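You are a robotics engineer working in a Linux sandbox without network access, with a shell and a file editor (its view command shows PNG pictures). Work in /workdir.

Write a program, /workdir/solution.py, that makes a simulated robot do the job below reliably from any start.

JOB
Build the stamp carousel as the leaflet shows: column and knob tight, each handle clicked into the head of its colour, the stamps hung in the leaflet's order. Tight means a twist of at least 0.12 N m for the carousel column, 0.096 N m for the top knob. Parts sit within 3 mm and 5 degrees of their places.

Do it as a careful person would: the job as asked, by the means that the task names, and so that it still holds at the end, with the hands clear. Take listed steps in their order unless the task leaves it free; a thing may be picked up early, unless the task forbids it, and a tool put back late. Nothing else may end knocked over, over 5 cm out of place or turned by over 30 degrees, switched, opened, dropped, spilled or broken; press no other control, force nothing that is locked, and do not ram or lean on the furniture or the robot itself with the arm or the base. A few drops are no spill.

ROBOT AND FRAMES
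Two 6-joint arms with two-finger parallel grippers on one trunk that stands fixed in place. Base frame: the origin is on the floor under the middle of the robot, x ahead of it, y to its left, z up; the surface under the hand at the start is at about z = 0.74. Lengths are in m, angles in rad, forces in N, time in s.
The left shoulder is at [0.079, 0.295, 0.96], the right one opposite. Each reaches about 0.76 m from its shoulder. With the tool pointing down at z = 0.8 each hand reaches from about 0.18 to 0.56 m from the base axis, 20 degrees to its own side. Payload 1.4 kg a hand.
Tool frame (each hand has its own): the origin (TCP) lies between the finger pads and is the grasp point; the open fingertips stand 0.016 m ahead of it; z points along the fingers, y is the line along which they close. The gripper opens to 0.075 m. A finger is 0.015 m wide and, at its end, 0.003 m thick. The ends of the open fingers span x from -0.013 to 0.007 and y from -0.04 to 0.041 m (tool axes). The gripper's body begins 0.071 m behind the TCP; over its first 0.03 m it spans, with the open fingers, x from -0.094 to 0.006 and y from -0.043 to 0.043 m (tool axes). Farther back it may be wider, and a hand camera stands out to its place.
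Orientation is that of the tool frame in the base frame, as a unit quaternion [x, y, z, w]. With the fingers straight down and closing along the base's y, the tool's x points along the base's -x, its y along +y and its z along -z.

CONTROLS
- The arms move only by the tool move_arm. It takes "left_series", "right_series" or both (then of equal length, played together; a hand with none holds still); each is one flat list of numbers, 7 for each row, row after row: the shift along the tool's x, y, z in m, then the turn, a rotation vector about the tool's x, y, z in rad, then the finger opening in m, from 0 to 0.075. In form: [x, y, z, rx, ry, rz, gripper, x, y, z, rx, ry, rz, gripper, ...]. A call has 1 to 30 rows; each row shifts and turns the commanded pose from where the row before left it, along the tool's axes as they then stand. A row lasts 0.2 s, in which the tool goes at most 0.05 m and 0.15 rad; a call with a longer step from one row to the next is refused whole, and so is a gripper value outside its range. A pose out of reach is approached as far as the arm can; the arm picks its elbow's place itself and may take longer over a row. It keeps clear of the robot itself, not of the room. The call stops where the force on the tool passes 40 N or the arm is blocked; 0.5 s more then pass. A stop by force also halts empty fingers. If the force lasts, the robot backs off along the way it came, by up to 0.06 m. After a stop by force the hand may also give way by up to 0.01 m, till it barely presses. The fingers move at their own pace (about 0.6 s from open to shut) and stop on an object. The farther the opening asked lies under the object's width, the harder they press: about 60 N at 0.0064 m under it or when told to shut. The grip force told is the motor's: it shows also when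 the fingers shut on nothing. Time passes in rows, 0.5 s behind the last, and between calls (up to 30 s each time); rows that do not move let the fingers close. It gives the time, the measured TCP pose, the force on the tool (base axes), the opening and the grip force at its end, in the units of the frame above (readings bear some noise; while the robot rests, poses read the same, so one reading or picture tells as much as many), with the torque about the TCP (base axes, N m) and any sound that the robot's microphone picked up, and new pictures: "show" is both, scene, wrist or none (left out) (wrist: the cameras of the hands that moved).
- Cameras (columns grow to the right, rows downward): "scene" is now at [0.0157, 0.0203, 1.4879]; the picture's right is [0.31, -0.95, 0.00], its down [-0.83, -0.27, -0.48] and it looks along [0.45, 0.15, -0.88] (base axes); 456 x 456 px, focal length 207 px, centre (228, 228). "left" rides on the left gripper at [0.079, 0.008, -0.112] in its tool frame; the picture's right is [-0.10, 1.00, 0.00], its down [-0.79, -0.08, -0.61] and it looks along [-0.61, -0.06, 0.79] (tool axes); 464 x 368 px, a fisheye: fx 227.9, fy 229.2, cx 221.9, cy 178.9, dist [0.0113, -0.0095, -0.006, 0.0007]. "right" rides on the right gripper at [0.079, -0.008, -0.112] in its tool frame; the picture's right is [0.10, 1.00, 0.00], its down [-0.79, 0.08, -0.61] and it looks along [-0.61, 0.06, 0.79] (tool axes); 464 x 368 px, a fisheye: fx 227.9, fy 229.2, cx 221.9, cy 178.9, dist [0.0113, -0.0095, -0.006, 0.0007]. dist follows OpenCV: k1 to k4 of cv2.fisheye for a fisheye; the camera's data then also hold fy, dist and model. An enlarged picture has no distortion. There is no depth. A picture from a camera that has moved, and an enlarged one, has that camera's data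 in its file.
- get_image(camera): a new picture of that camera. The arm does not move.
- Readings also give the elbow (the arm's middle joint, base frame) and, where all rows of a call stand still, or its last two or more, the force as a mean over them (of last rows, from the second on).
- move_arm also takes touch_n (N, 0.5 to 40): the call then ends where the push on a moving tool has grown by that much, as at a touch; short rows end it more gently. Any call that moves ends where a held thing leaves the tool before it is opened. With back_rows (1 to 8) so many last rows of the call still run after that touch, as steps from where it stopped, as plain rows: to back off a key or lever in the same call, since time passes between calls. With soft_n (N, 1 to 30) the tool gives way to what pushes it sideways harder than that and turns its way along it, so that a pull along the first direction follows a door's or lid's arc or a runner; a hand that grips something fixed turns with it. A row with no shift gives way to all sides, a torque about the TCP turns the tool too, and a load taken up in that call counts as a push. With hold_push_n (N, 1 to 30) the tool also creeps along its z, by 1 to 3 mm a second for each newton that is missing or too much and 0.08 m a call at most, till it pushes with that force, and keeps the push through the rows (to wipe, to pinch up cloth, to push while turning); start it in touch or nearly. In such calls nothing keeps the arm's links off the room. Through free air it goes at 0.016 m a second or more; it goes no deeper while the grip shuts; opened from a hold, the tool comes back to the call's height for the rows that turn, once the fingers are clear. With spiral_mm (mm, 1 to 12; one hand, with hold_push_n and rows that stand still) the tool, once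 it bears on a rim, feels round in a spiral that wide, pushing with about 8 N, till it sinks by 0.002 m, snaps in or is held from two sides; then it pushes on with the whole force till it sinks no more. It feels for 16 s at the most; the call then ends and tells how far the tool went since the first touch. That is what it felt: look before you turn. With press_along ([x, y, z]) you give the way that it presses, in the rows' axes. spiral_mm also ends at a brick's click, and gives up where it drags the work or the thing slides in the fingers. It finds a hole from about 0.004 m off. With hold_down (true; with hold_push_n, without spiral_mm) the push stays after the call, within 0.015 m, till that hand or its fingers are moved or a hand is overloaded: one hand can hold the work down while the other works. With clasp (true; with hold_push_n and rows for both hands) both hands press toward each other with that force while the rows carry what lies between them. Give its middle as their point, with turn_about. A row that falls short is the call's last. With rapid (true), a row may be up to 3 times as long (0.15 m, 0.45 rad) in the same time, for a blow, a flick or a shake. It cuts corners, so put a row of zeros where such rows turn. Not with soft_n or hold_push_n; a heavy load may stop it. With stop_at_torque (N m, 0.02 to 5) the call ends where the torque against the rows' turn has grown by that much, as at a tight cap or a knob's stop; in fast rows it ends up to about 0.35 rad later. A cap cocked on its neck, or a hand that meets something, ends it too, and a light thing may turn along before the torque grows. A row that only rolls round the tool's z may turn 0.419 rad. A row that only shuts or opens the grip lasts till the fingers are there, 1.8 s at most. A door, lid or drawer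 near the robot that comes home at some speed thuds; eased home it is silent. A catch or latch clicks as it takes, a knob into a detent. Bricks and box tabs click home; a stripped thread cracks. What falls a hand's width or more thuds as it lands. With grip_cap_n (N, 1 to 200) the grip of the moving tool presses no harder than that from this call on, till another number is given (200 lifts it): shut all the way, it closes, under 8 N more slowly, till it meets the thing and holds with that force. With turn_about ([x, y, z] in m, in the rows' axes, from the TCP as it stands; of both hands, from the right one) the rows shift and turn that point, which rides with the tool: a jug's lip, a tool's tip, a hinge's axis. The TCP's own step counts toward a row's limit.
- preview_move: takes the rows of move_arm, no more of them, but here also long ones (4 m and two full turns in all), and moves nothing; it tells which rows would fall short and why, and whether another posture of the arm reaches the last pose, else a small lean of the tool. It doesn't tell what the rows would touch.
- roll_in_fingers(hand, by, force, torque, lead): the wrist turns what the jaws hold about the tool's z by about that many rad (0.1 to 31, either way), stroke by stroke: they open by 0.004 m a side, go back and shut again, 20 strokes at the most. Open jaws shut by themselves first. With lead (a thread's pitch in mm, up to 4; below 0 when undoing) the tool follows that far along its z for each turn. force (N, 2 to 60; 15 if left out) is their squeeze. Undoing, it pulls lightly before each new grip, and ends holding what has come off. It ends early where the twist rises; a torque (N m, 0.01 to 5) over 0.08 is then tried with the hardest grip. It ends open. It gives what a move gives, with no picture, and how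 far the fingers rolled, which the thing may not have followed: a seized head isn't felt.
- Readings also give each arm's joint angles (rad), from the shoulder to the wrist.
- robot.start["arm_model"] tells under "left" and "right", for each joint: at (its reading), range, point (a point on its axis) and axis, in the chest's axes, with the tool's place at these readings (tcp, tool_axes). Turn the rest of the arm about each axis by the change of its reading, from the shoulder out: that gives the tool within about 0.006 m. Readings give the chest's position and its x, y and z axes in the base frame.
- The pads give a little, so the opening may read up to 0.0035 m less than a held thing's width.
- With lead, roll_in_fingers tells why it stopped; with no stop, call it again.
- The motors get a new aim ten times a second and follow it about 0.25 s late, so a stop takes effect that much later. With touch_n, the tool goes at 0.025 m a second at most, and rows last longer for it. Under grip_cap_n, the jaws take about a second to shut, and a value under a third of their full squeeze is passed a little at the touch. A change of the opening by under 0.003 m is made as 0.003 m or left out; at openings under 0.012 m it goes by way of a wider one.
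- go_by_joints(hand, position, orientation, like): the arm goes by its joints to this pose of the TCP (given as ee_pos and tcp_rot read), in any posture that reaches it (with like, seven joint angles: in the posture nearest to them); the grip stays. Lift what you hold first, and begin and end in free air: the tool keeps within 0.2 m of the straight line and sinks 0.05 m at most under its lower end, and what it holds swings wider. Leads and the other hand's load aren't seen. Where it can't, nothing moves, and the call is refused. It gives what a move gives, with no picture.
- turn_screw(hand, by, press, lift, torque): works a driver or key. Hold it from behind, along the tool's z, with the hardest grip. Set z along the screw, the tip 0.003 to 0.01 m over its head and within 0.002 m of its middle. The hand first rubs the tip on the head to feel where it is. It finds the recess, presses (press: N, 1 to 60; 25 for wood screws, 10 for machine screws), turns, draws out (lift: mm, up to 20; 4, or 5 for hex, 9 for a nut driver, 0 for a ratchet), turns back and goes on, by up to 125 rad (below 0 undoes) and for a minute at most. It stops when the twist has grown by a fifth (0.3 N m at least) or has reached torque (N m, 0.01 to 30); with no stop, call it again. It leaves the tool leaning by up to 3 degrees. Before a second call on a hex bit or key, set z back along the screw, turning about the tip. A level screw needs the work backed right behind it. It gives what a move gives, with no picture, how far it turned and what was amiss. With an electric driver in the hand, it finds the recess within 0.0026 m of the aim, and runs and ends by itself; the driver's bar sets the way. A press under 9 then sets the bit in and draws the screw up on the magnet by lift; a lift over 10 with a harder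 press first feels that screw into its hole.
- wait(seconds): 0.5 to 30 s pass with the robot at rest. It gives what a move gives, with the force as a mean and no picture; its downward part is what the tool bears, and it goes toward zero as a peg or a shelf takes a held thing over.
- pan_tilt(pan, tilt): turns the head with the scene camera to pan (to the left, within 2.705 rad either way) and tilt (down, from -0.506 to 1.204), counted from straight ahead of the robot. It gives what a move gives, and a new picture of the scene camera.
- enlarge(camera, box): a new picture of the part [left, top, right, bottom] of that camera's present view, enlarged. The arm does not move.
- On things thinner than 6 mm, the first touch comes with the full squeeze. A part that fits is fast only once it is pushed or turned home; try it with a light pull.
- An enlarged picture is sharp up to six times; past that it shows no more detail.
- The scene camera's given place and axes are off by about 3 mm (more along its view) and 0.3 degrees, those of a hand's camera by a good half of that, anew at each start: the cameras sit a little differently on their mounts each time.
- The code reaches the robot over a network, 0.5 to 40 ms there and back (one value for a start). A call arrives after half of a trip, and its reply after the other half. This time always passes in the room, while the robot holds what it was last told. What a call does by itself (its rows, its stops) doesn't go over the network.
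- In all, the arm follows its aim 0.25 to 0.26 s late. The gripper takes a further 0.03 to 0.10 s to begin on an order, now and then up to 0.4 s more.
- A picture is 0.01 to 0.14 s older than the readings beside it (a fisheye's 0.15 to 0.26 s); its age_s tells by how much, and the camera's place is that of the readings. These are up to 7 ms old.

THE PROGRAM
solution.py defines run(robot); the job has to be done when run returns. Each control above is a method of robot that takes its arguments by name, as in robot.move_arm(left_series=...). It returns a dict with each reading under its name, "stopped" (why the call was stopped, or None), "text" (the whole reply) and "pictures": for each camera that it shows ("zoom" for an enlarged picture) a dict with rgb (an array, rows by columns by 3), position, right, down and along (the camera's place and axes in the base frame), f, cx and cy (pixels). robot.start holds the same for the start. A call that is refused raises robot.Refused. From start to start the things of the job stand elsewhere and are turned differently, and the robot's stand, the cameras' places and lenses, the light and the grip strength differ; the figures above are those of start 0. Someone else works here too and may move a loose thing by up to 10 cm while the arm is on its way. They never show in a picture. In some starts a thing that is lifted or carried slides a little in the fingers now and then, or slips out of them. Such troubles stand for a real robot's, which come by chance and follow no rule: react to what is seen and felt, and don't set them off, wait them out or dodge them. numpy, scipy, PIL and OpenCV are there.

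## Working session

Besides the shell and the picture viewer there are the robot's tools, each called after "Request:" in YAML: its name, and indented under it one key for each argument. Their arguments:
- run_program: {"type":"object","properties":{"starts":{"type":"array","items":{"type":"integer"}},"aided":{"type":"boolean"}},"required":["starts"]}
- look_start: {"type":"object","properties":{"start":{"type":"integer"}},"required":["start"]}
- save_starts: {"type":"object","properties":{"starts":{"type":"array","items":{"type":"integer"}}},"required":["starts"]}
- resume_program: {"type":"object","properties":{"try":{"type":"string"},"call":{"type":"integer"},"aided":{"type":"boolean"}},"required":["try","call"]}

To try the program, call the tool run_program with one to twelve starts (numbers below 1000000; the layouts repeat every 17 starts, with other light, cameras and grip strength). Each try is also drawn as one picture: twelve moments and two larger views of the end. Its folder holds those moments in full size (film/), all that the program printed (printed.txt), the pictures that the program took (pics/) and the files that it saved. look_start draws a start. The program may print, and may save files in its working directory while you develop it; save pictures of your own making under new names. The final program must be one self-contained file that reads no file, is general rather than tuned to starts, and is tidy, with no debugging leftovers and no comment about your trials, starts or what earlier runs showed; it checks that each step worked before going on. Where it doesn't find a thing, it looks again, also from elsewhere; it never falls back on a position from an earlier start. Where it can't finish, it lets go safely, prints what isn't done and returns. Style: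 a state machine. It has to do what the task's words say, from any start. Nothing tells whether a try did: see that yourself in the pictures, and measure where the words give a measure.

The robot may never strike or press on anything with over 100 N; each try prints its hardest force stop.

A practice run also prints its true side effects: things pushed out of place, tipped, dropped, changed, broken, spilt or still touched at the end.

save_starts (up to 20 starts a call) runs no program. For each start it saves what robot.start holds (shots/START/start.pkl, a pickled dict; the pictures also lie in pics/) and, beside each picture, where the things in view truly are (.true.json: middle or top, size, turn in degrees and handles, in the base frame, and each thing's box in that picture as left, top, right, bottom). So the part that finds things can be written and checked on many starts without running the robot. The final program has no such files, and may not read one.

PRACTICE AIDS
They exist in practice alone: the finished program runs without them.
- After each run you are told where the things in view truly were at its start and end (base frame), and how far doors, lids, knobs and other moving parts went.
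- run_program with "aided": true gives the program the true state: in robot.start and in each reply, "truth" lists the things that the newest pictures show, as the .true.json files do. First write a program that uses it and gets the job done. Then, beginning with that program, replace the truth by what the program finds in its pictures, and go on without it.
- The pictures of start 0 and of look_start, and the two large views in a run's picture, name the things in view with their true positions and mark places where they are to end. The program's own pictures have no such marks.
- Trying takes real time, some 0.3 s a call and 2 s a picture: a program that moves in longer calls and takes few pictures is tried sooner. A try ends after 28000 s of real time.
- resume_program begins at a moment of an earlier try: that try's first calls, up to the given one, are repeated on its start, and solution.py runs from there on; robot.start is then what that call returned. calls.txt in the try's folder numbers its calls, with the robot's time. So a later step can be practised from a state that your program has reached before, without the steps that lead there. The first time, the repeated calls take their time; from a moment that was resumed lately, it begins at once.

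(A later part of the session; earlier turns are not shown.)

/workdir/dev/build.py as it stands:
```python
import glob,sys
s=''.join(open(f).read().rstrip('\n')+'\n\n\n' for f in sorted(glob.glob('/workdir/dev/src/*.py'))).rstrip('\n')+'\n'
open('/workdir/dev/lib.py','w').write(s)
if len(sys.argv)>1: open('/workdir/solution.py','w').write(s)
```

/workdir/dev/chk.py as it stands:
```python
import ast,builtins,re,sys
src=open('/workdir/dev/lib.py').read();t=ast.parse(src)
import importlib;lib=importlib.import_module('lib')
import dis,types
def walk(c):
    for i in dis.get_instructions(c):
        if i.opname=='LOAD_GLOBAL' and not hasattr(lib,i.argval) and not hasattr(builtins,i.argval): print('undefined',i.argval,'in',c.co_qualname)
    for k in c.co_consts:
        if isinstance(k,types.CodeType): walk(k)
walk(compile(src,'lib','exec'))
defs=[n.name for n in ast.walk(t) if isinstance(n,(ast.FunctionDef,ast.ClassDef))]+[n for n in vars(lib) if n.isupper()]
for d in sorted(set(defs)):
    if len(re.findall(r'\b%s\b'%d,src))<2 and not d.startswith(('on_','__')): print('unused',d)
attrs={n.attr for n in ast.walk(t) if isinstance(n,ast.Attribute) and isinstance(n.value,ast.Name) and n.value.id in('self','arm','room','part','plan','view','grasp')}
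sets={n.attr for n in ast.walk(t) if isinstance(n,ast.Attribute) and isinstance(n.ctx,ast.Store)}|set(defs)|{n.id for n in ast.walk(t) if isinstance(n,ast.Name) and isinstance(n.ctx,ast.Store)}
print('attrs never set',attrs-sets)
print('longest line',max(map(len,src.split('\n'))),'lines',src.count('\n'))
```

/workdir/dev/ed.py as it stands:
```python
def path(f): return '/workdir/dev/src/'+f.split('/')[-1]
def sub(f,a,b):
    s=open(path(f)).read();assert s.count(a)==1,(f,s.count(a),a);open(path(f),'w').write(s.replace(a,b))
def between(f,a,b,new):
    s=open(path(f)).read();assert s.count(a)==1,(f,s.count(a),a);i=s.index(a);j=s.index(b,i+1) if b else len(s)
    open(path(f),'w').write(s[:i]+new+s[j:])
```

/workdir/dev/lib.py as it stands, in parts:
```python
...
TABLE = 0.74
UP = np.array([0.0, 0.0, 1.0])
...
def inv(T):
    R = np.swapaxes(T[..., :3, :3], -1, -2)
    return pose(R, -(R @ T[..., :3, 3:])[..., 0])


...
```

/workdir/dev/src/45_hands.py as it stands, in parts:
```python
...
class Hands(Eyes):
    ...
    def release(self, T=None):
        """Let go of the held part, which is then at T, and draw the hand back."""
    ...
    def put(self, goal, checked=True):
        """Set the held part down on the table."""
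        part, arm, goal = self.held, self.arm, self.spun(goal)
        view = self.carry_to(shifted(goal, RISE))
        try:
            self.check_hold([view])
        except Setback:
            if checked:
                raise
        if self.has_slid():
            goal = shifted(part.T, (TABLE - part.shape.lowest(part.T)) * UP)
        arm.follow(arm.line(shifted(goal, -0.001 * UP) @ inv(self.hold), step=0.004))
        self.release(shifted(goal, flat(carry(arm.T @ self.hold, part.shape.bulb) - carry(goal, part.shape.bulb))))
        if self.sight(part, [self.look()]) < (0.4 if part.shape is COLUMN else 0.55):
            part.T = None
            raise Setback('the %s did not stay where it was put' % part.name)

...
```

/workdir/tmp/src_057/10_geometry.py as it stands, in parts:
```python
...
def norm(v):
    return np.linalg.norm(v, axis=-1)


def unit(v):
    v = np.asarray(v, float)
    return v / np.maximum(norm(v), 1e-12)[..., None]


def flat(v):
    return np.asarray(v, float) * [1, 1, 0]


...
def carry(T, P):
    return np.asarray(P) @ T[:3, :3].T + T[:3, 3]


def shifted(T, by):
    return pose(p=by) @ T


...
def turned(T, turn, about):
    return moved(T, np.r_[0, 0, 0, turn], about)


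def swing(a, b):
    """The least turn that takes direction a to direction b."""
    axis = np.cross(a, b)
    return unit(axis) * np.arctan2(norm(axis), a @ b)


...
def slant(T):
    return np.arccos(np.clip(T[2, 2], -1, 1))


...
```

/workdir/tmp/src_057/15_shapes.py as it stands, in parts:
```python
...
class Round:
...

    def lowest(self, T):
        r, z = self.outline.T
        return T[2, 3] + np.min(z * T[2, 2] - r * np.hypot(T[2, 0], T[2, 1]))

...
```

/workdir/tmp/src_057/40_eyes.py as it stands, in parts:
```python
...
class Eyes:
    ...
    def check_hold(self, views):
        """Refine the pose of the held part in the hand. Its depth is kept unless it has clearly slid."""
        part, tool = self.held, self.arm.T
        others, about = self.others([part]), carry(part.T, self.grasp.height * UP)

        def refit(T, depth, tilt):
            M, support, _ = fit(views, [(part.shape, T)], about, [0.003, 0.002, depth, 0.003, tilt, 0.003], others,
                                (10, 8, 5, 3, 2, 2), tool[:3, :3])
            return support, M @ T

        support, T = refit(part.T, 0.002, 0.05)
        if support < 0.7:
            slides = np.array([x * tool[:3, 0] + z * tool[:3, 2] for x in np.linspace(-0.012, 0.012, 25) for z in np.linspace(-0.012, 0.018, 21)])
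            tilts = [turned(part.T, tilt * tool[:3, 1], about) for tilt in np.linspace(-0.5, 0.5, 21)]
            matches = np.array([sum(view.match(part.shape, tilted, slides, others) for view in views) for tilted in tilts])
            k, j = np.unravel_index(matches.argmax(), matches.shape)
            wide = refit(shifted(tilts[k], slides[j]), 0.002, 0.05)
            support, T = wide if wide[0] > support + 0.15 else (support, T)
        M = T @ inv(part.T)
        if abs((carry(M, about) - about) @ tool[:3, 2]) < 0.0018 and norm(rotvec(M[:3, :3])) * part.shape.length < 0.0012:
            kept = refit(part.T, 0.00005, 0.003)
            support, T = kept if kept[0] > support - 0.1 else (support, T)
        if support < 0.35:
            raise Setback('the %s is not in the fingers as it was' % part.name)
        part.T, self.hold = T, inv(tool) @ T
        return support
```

```bash
cd /workdir/dev; python3 - <<'EOF'
from ed import *
sub('15_shapes.py',"""    def lowest(self, T):""","""    def laid(self, T):
        \"\"\"The pose of rest on the table that it sinks to from T.\"\"\"
        tilt, axis = self.tilts[np.abs(self.tilts - slant(T)).argmin()], T[:3, 2]
        T = turned(T, swing(axis, np.sin(tilt) * unit(flat(axis)) + np.cos(tilt) * UP), carry(T, self.bulb))
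        return shifted(T, (TABLE - self.lowest(T)) * UP)

    def lowest(self, T):""")
sub('45_hands.py',"        self.release(shifted(goal, flat(carry(arm.T @ self.hold, part.shape.bulb) - carry(goal, part.shape.bulb))))\n","        self.release(part.shape.laid(arm.T @ self.hold))\n")
sub('40_eyes.py',"""            support, T = wide if wide[0] > support + 0.15 else (support, T)
        M =""","""            slid = norm(carry(wide[1] @ inv(part.T), about) - about)
            support, T = wide if wide[0] > support + 0.12 + min(25 * slid, 0.4) else (support, T)
        M =""")
EOF
python3 build.py; python3 chk.py; python3 ent.py 057 | tail -40; cat src/20_vision.py
```

```text
attrs never set set()
longest line 146 lines 2238
057_start28 [841] blue handle right grip 1 lean 60 hold [ 0.1  0.3 -0.   0.5] h-mouth [ 0.5  0.4 -6.7]
057_start30 [591] orange handle right grip 0 lean 60 hold [ 1.  -0.1  0.  -0.8] h-mouth [-0.5 -0.4 -0.5 -0.4 -0.4 -0.6 -0.6 -0.1]
057_start30 [694] orange handle right grip 0 lean 50 hold [ 0.6  0.5 -0.   0.3] h-mouth [-0.7 -0.7 -6.7]
057_start33 [286] knob left grip 0 lean 0 merit hold [-0.8  0.3 -0.5 27.6] h-mouth [ 1.2  0.4  1.6 -4.9]
column [(1, 7), (2, 4)]
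wheel [(1, 11)]
collar [(1, 9), (2, 2)]
knob [(1, 7), (2, 3), (4, 1)]
handle [(1, 51), (2, 13), (3, 2), (8, 1)]
# ---------------------------------------------------------------- seeing

GAMMA = 1.5


class View:
    """A picture with its camera; T is the camera's pose (x right, y down, z along)."""

    CONTRAST = np.float32([[0.58, 1.1, 0.6], [0.58, -1.1, 0.6], [0.58, 0, -1.2]]) / GAMMA

    def __init__(self, picture, T=None):
        self.rgb = picture['rgb']
        axes = np.column_stack([picture['right'], picture['down'], picture['along']])
        self.told = pose(Rot.from_matrix(axes).as_matrix(), picture['position'])
        self.T = self.told if T is None else T
        self.f = np.array([picture['f'], picture.get('fy', picture['f'])])
        self.c = np.array([picture['cx'], picture['cy']]) - 0.5
        self.dist = picture['dist'] if picture.get('model') == 'fisheye' else None
        self.size = np.array(self.rgb.shape[1::-1])
        self.light = cv2.GaussianBlur((self.rgb.astype(np.float32) + 25) ** GAMMA, (0, 0), 0.8)
        self.blind = np.zeros(self.rgb.shape[:2], bool)

    def project(self, P):
        d = (np.asarray(P) - self.T[:3, 3]) @ self.T[:3, :3]
        if self.dist is None:
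            return self.c + self.f * d[..., :2] / np.maximum(d[..., 2:], 1e-4)
        r = np.linalg.norm(d[..., :2], axis=-1, keepdims=True) + 1e-12
        t = np.arctan2(r, d[..., 2:])
        return self.c + self.f * d[..., :2] / r * t * np.polyval([*self.dist[::-1], 1], np.minimum(t, 1.5) ** 2)

    def ray(self, uv):
        m = (np.asarray(uv, float) - self.c) / self.f
        if self.dist is None:
            d = np.concatenate([m, np.ones_like(m[..., :1])], -1)
        else:
            t = r = np.linalg.norm(m, axis=-1, keepdims=True) + 1e-12
            for _ in range(5):
                t = r / np.polyval([*self.dist[::-1], 1], t * t)
            d = np.concatenate([m / r * np.sin(t), np.cos(t)], -1)
        return d / np.linalg.norm(d, axis=-1, keepdims=True) @ self.T[:3, :3].T

    def at_height(self, uv, z):
        d = self.ray(uv)
        return self.T[:3, 3] + d * ((z - self.T[2, 3]) / d[..., 2:])

    def shows(self, uv, border=2):
        ok = np.all((uv >= border) & (uv < self.size - 1 - border), axis=-1)
        ij = np.clip(np.nan_to_num(uv), 0, self.size - 1).round().astype(int)
        return ok & ~self.blind[ij[..., 1], ij[..., 0]]

    def cover(self, blocks, T):
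        """The pixels that convex blocks cover, as a window of the picture and a mask in it."""
        if self.dist is not None:
            blocks = [np.concatenate([(b[:, None] * t + b * (1 - t)).reshape(-1, 3) for t in (0.5, 0.25)])
                      if len(b) == 8 else b for b in blocks]
        corners = [np.clip(self.project(carry(T, block)), -3000, 3000) for block in blocks]
        low = np.clip(np.vstack(corners).min(0) - 8, 0, self.size - 1).astype(int)
        high = np.clip(np.vstack(corners).max(0) + 9, low + 1, self.size).astype(int)
        mask = np.zeros((high - low)[::-1], np.uint8)
        for uv in corners:
            cv2.fillConvexPoly(mask, cv2.convexHull((16 * (uv - low)).astype(np.int32)), 1, shift=4)
        return np.s_[low[1]:high[1], low[0]:high[0]], mask

    def mask(self, blocks, T, rim=2):
        window, mask = self.cover(blocks, T)
        self.blind[window] |= grown(mask, rim)

    def mask_hand(self, tool, opening):
        self.mask(hand_blocks(opening), tool, int(1.5 + 0.008 * self.f[0]))
        if self.dist is not None:
            self.blind[int(self.c[1] + 0.45 * self.f[1]):] = True

    def sample(self, uv):
        uv = uv.astype(np.float32)
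        return cv2.remap(self.light, uv[..., 0], uv[..., 1], cv2.INTER_LINEAR, borderMode=cv2.BORDER_REPLICATE)

    @cached_property
    def slopes(self):
        """For twelve directions, how much of an edge runs across each, and how much the light rises along it."""
        tones = np.log(self.light) @ self.CONTRAST
        gx, gy = cv2.Sobel(tones, -1, 1, 0) / 8, cv2.Sobel(tones, -1, 0, 1) / 8
        xx, xy, yy = (gx * gx).sum(2), (gx * gy).sum(2), (gy * gy).sum(2)
        angle, size = 0.5 * np.arctan2(2 * xy, xx - yy), np.sqrt(xx + yy)
        size = np.maximum(size - cv2.GaussianBlur(size, (0, 0), 1.5), 0)
        size = size / (size + 0.006) * ~self.blind
        maps = np.empty((12, 2, *size.shape), np.float32)
        for layers, way in zip(maps, np.arange(12, dtype=np.float32) * np.pi / 12):
            edge = size * np.cos(2 * (angle - way)).clip(-0.5, 1) ** 3
            rise = edge.clip(0) * np.sign(gx[..., 0] * np.cos(way) + gy[..., 0] * np.sin(way))
            layers[:] = [cv2.GaussianBlur(layer, (0, 0), 1.1) for layer in (edge, rise)]
        return maps

    def matches(self, uv, normal, low, high):
        """How well edge points match at every second shift from low to high."""
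        total = np.zeros(((high - low) // 2 + 1)[::-1], np.float32)
        for corner, way in zip(uv.round().astype(int) + low, ways(normal) % 12):
            skip = np.maximum(0, (1 - corner) // 2)
            u, v = corner + 2 * skip
            target = total[skip[1]:, skip[0]:]
            edge = self.slopes[way, 0, v:v + 2 * target.shape[0]:2, u:u + 2 * target.shape[1]:2]
            target[:edge.shape[0], :edge.shape[1]] += edge
        return total / max(len(uv), 1)

    def match(self, shape, T, shifts, others=()):
        """How well the shape's edges match at each shift in space.

        The shiny column is known best by its steps and by the shade along its sides."""
        P, uv, normal = contour(self, shape, T, others, 3.0)
        u, v = np.clip(self.project(P + shifts[:, None]).round().astype(int), 0, self.size - 1).transpose(2, 0, 1)
        way = ways(normal)
        edge = self.slopes[way % 12, 0, v, u]
        if shape is not COLUMN:
            return edge.sum(1) / max(len(P), 20)
        step = np.abs(normal @ unit(np.subtract(*self.project(carry(T, [0.1 * UP, 0 * UP]))))) > 0.5
        side = edge + np.where(way < 12, -0.35, 0.35) * self.slopes[way % 12, 1, v, u]
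        return (2 * edge[:, step].sum(1) / max(step.sum(), 20) + side[:, ~step].sum(1) / max((~step).sum(), 20)) / 3

    def agreement(self, shape, T, others=()):
        """The share of the shape's edge points at which the picture has an edge that runs the same way."""
        _, uv, normal = contour(self, shape, T, others, 3.0)
        if not len(uv):
            return 0.0
        offset, strength = find_edges(self, uv, normal, 2)
        at, aside = uv + offset[:, None] * normal, np.c_[normal[:, 1], -normal[:, 0]]
        cross = norm(np.diff(np.log(self.sample(np.stack([at - aside, at + aside], 1))), axis=1) @ self.CONTRAST)[:, 0] / 2
        good = np.clip((strength - 2 * cross) / 0.012, 0, 1) * np.exp(-0.5 * (offset / 1.2) ** 2)
        return good.sum() / max(len(uv), 12)


def ways(normal):
    return np.round(np.arctan2(normal[:, 1], normal[:, 0]) / np.pi * 12).astype(int) % 24


def grown(mask, by):
    return cv2.dilate(mask.astype(np.uint8), cv2.getStructuringElement(cv2.MORPH_ELLIPSE, (2 * by + 1,) * 2)) > 0


def peaks(values, apart, count):
    """The pixels of the highest values that lie apart, with these values."""
    values, found = values.copy(), []
    for _ in range(count):
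        _, best, _, at = cv2.minMaxLoc(values)
        found.append((np.array(at), best))
        cv2.circle(values, at, apart, -1, -1)
    return found


def contour(view, shape, T, others=(), spacing=4.0, whole=False):
    """The shape's visible edge points in space, their pixels and their normals in the picture."""
    eye = carry(inv(T), view.T[:3, 3])
    P, D = shape.edges(eye, spacing * norm(eye) / view.f[0])
    P, D = carry(T, P), D @ T[:3, :3].T
    keep = view.shows(view.project(P)) | whole
    for other, To in others:
        if To is not T and keep.any():
            back = inv(To)
            keep[keep] = ~other.hides(carry(back, P[keep]), carry(back, view.T[:3, 3]), 0.0005)
    P, uv = P[keep], view.project(P[keep])
    along = unit(view.project(P + 1e-4 * D[keep]) - uv)
    return P, uv, np.c_[along[:, 1], -along[:, 0]]


def contours(view, items, others=(), spacing=4.0):
    found = [contour(view, shape, T, [*others, *items], spacing) for shape, T in items]
    return [np.concatenate(x) for x in zip(*found)]


def search(views, shape, T, reach, turns=(0,), others=(), step=0.0012):
    """The best match of the shape's edges among level shifts and turns of T, and its pose."""
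    span = np.arange(-int(reach / step), int(reach / step) + 1) * step
    shifts = np.stack(np.meshgrid(span, span, [0]), -1).reshape(-1, 3)
    found = []
    for turn in turns if np.sin(slant(T)) > 0.1 or type(shape) is not Round else (0,):
        tried = turned(T, UP * turn, carry(T, shape.bulb))
        match = np.mean([view.match(shape, tried, shifts, others) for view in views], 0)
        found.append((match.max(), shifted(tried, shifts[match.argmax()])))
    return max(found, key=lambda entry: entry[0])


def find_edges(view, uv, normal, reach):
    """How far along its normal each point lies from the best edge, and that edge's strength."""
    s = np.arange(-reach - 2, reach + 2.01, 0.5)
    line = uv[:, None] + s[None, :, None] * normal[:, None]
    aside = np.c_[normal[:, 1], -normal[:, 0]][:, None]
    light = sum(view.sample(line + k * aside) for k in (-1.2, 0, 1.2))
    tones = light / light.mean(1, keepdims=True) @ view.CONTRAST
    slope = np.linalg.norm(tones[:, 4:] - tones[:, :-4], axis=2) / 2
    s = s[2:-2]
    slope *= view.shows(line[:, 2:-2], 1)
    mid = slope[:, 1:-1]
    peak = (mid >= slope[:, :-2]) & (mid > slope[:, 2:])
    merit = peak * np.sqrt(mid) * np.exp(-0.5 * (s[1:-1] / (0.8 * reach)) ** 2)
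    k, rows = merit.argmax(1) + 1, np.arange(len(uv))
    a, b, c = slope[rows, k - 1], slope[rows, k], slope[rows, k + 1]
    return s[k] + 0.25 * np.clip((c - a) / np.maximum(2 * b - a - c, 1e-9), -1, 1), b * (merit.max(1) > 0)


def edge_rows(view, P, uv, normal, about, reach):
    """Weighted least-squares rows that tie a twist of the points to the edges found."""
    offset, strength = find_edges(view, uv, normal, reach)
    g = np.stack([np.einsum('ij,ij->i', view.project(P + 1e-5 * e) - uv, normal) / 1e-5 for e in np.eye(3)], 1)
    return np.c_[g, np.cross(P - about, g)], offset, np.clip((strength - 0.008) / 0.04, 0, 1)


def solve_robust(J, offset, weight, info, pull, scale):
    x = np.zeros(J.shape[1])
    for k in range(5):
        w = weight / (1 + ((offset - J @ x) / (scale * (2.5, 1.5, 1, 1, 1)[k])) ** 2) ** 2 / (3 * scale) ** 2
        H = J.T @ (w[:, None] * J)
        x = np.linalg.solve(H + info, J.T @ (w * offset) + info @ pull)
    return x, H


def fit(views, items, about, sigma, others=(), reaches=(8, 5, 3, 2), frame=np.eye(3), M=np.eye(4)):
    """The rigid motion, with spread sigma about a point, that lays the items' edges on the pictures', sought from M on.

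    Also gives the share of edge points that were found, and how firmly they fix the motion."""
    B = np.kron(np.eye(2), frame)
    info = B @ np.diag(1 / np.square(sigma)) @ B.T
    support, H = 0.0, np.zeros((6, 6))
    for reach in reaches:
        centre = carry(M, about)
        seen = [(view, contours(view, [(shape, M @ T) for shape, T in items], others)) for view in views]
        rows = [edge_rows(view, *edges, centre, reach) for view, edges in seen if len(edges[0])]
        if not rows:
            return M, 0.0, H
        J, offset, weight = (np.concatenate(x) for x in zip(*rows))
        x, H = solve_robust(J, offset, weight, info, -np.r_[centre - about, rotvec(M[:3, :3])], max(0.6, reach / 4))
        M = moved(M, x, centre)
        support = np.sum((weight > 0.15) & (np.abs(offset - J @ x) < 1.2)) / max(len(J), 12)
    return M, support, H


def locate(view, items, others, reach):
    """How well and how firmly the things in a picture fix its camera's pose, and that pose.

    The given pose may be off by reach pixels; by a few only if that is 0."""
    def turn_to(roll):
        view.T = given @ pose(rot(UP * roll))
        _, uv, normal = contours(view, items, others)
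        near = np.array([reach, reach])
        spot, match = peaks(view.matches(uv, normal, -near, near), 1, 1)[0]
        if not len(uv):
            return 0.0, given
        return match, turned(view.T, swing(view.ray(uv.mean(0) + 2 * spot - near), view.ray(uv.mean(0))), view.T[:3, 3])

    given, found = view.T, []
    starts = best_first([turn_to(roll) for roll in np.linspace(-0.003, 0.003, 1 + reach // 10 * 2) * reach])[:3] if reach else [(1, given)]
    view.T, sigma = given, np.repeat([0.002, 0.008], 3) * (1 + reach / 7)
    for _, start in starts:
        M, support, H = fit([view], items, given[:3, 3], sigma, others, (12, 10, 8, 5, 3, 2, 2) if reach > 12 else (6, 4, 3, 2, 2),
                            M=given @ inv(start))
        found.append((support, 9 * H, inv(M) @ given))
    return best_first(found)[0]
```

```bash
cd /workdir/dev; python3 - <<'EOF'
from ed import *
sub('40_eyes.py',"""            slid = norm(carry(wide[1] @ inv(part.T), about) - about)
            support, T = wide if wide[0] > support + 0.12 + min(25 * slid, 0.4) else (support, T)
""","""            doubt = 25 * norm(carry(wide[1] @ inv(part.T), about) - about) * (support > 0.4)
            support, T = wide if wide[0] > support + 0.13 + doubt else (support, T)
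""")
EOF
python3 build.py; python3 chk.py; cat fake.py | head -60; (time timeout 500 python3 fake.py 3 7) 2>&1 | tail -20
```

```text
attrs never set set()
longest line 146 lines 2238
"""offline kinematic run of the job: perfect execution, no pictures"""
from lib import *
import lib,pickle,sys,time
from dv import *
np.set_printoptions(precision=2,suppress=True,linewidth=200)
class Ref(Exception): pass
class FR:
    Refused=Ref
    def __init__(s,st): s.start=st
    def go_by_joints(s,**k): raise Ref()
class FA(Arm):
    def follow(self,path,grip=None,force=(0,0,0),dwell=2,**o):
        path=np.array(path);assert not np.isnan(path).any()
        self._a=path[-1];self.grip=self.grip if grip is None else grip;self.opening=self.grip or self.opening
        if force[2]<-10: self.clicked=True
        return np.zeros(6),np.zeros(6)
    a=property(lambda s:s._a)
    def set_grip(self,o,**k): self.grip=o;self.opening=o or self.job.grasp.width-.0015
    def settle(self,*a,**k): return True
class FJ(Job):
    def __init__(s,k):
        st=pickle.load(open('/workdir/shots/%d/start.pkl'%k,'rb'));lib.Arm=FA;super().__init__(FR(st));s.k=k;s.log=[];s.worst=0
        C=pickle.load(open('/workdir/tmp/cal_%d.pkl'%k,'rb'))
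        for A in s.arms:
            A._a=PARKED[A.side];A.job=s;x=Calibration.USUAL.copy();o=C[A.side][1];x[:6]=o[:6];x[12:18]=o[12:18];A.cal.use(x);A.cal.sightings=[1]
        for n,T in pickle.load(open('/workdir/tmp/map_%d.pkl'%k,'rb')): s.room[n].T=T
    def survey(s):
        s.use(None)
        if DRAW: frames.append(picture(s))
    def look(s,*a): s.others()
    def enlarged(s,*a): pass
    def sight(s,*a): return 1
    def check_hold(s,*a): return 1
    def lower(s,base,h,f=0.):
        rest={'column':.027,'wheel':.095,'collar':.119,'knob':.1383}.get(s.held.name,0)
        if s.held.name=='knob' and f==1.: rest=0
        return super().lower(base,max(h,rest),f)+max(h,rest)-h
    def screw(s,base,*a):
        s.twist(base,1.85);s.twist(base,-1.85)
    def take(s,part,g,h=None):
        m=s.room.rate(g,part,part.T).max();s.log.append('%s[%s%d %d %.1f'%(short(part.name),g.arm.side[0].upper(),g.grip,round(np.degrees(g.lean)),m));s.worst=min(s.worst,m);super().take(part,g,h)
    def spun(s,goal,way=RISE):
        m=s.room.rate(s.grasp,s.held,goal,way).max();s.worst=min(s.worst,m)
        s.log[-1]+=' %.1f]%s'%(m,{'put':'>%.0f,%.0f'%tuple(goal[:2,3]*100),'enter':'IN','hang':'HANG'}[sys._getframe(1).f_code.co_name]);return super().spun(goal,way)
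    def drag(s,part,g,h,site):
        d=norm(flat(site-part.place));super().drag(part,g,h,site);s.log[-1]+=']drag%.0f'%(d*100)
def short(n):
    w=n.split();return n if len(w)==1 else w[0][0]+{'head':'H','handle':'h','stamp':'S'}[w[1]]
COLS=dict(red=(220,0,0),orange=(255,130,0),yellow=(220,200,0),green=(0,160,0),blue=(0,80,255),purple=(150,0,200),brass=(150,120,0),wood=(200,170,120),black=(0,0,0),grey=(120,120,120),steel=(0,170,170),paper=(220,220,220))
def picture(J):
    im=np.full((330,480,3),255,np.uint8);f=lambda P:np.stack([(0.6-P[...,1])*500,(0.8-P[...,0])*500],-1).astype(np.int32)
    for p in sorted([p for p in J.room.parts.values() if p.T is not None],key=lambda p:p.T[2,3]):
        for b in p.shape.blocks(): cv2.fillConvexPoly(im,cv2.convexHull(f(carry(p.T,b))),COLS[p.colour])
    if J.room.ground is not None: cv2.rectangle(im,*map(tuple,f(J.room.ground)),(0,0,0))
    if J.site is not None: cv2.circle(im,tuple(f(J.site)),40,(255,0,0))
    cv2.putText(im,'%d: %s'%(J.k,J.log[-1] if J.log else ''),(5,20),0,.6,(0,0,0),2);return im
DRAW=1;frames=[]
if __name__=='__main__':
    for k in map(int,sys.argv[1:]):
        t=time.time();J=FJ(k);J.MOST_SETBACKS=2;J.MOST_STEPS=130;frames.clear();J.run()
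The stamp carousel is built.
## 3 107s site [0.43 0.26 0.  ] n 27 worst -1.8 
   ph[L0 -80 -0.1 -0.2]>49,11 collar[L0 0 -0.6 -0.5]>38,40 column[L1 60 -0.7 -0.6]>38,46 foot[L0 20 -1.4]drag17 column[L0 0 -0.2 -0.2]IN wheel[L0 10 -0.5 -0.1]IN collar[L0 0 -0.5 -0.2]IN knob[L0 0 -0.1 -0.3]IN rh[R0 90 -0.2 -0.4]>52,-22 rh[R0 60 -0.6 -0.4]IN rh[L0 20 -0.1 -0.2]HANG oh[R0 85 -0.1 -0.3]>43,-15 oh[R0 50 -0.4 -0.3]IN oh[L0 20 -1.5 -0.2]HANG yh[L0 -80 -0.1 -0.1]>42,3 yh[R0 50 -0.4 -0.3]IN yh[L0 0 -0.4 -0.1]HANG gH[R0 50 -0.7 -0.3]>40,11 gh[R3 125 -1.8 -0.9]>41,-16 gh[R0 53 -0.4 -0.2]IN gh[L0 10 -0.1 -0.2]HANG bh[R0 -85 -0.1 -0.2]>39,-10 bh[R0 50 -0.3 -0.3]IN bh[L0 0 -0.2 -0.2]HANG ph[L0 55 -0.4 -0.2]IN ph[R0 0 -0.1 pS[L0 30 -0.3 -0.3]HANG
The stamp carousel is built.
## 7 136s site [0.43 0.26 0.  ] n 27 worst -2.3 
   rH[L0 0 -0.1 -0.1]>37,13 foot[L0 10 -1.0]drag9 column[L1 60 -1.6 -0.7]>37,35 column[L0 0 -0.2 -0.3]IN wheel[L0 10 -0.5 -0.1]IN collar[L0 10 -1.0 -0.1]IN knob[L0 0 -0.1 -0.6]IN rh[R0 -75 -0.1 -0.3]>41,2 rh[R0 60 -0.3 -0.3]IN rh[L0 20 -0.1 -0.2]HANG oh[R1 60 -0.8 -0.6]IN oh[L0 20 -1.1 -0.2]HANG yH[L0 40 -0.3 -0.3]>56,16 yh[L0 130 -0.3 -0.3]>37,-0 yh[R0 58 -0.3 -0.3]IN yh[L0 20 -0.2 -0.2]HANG gH[R0 5 -0.1 -0.1]>41,-6 gh[L0 90 -0.5 -0.4]>40,2 gh[L0 50 -0.4 -0.2]IN gh[L0 20 -0.2 -0.2]HANG bH[R1 55 -1.3 -0.8]>45,12 bh[R0 -85 -0.1 -0.2]>42,-14 bh[R0 50 -0.3 -0.2]IN bh[L0 10 -0.1 -0.2]HANG ph[R3 -70 -2.3 -0.6]>42,-14 ph[R0 50 -0.3 -0.2]IN ph[L0 20 -0.1 -0.2]HANG

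real	4m4.302s
user	4m4.188s
sys	0m0.136s
```

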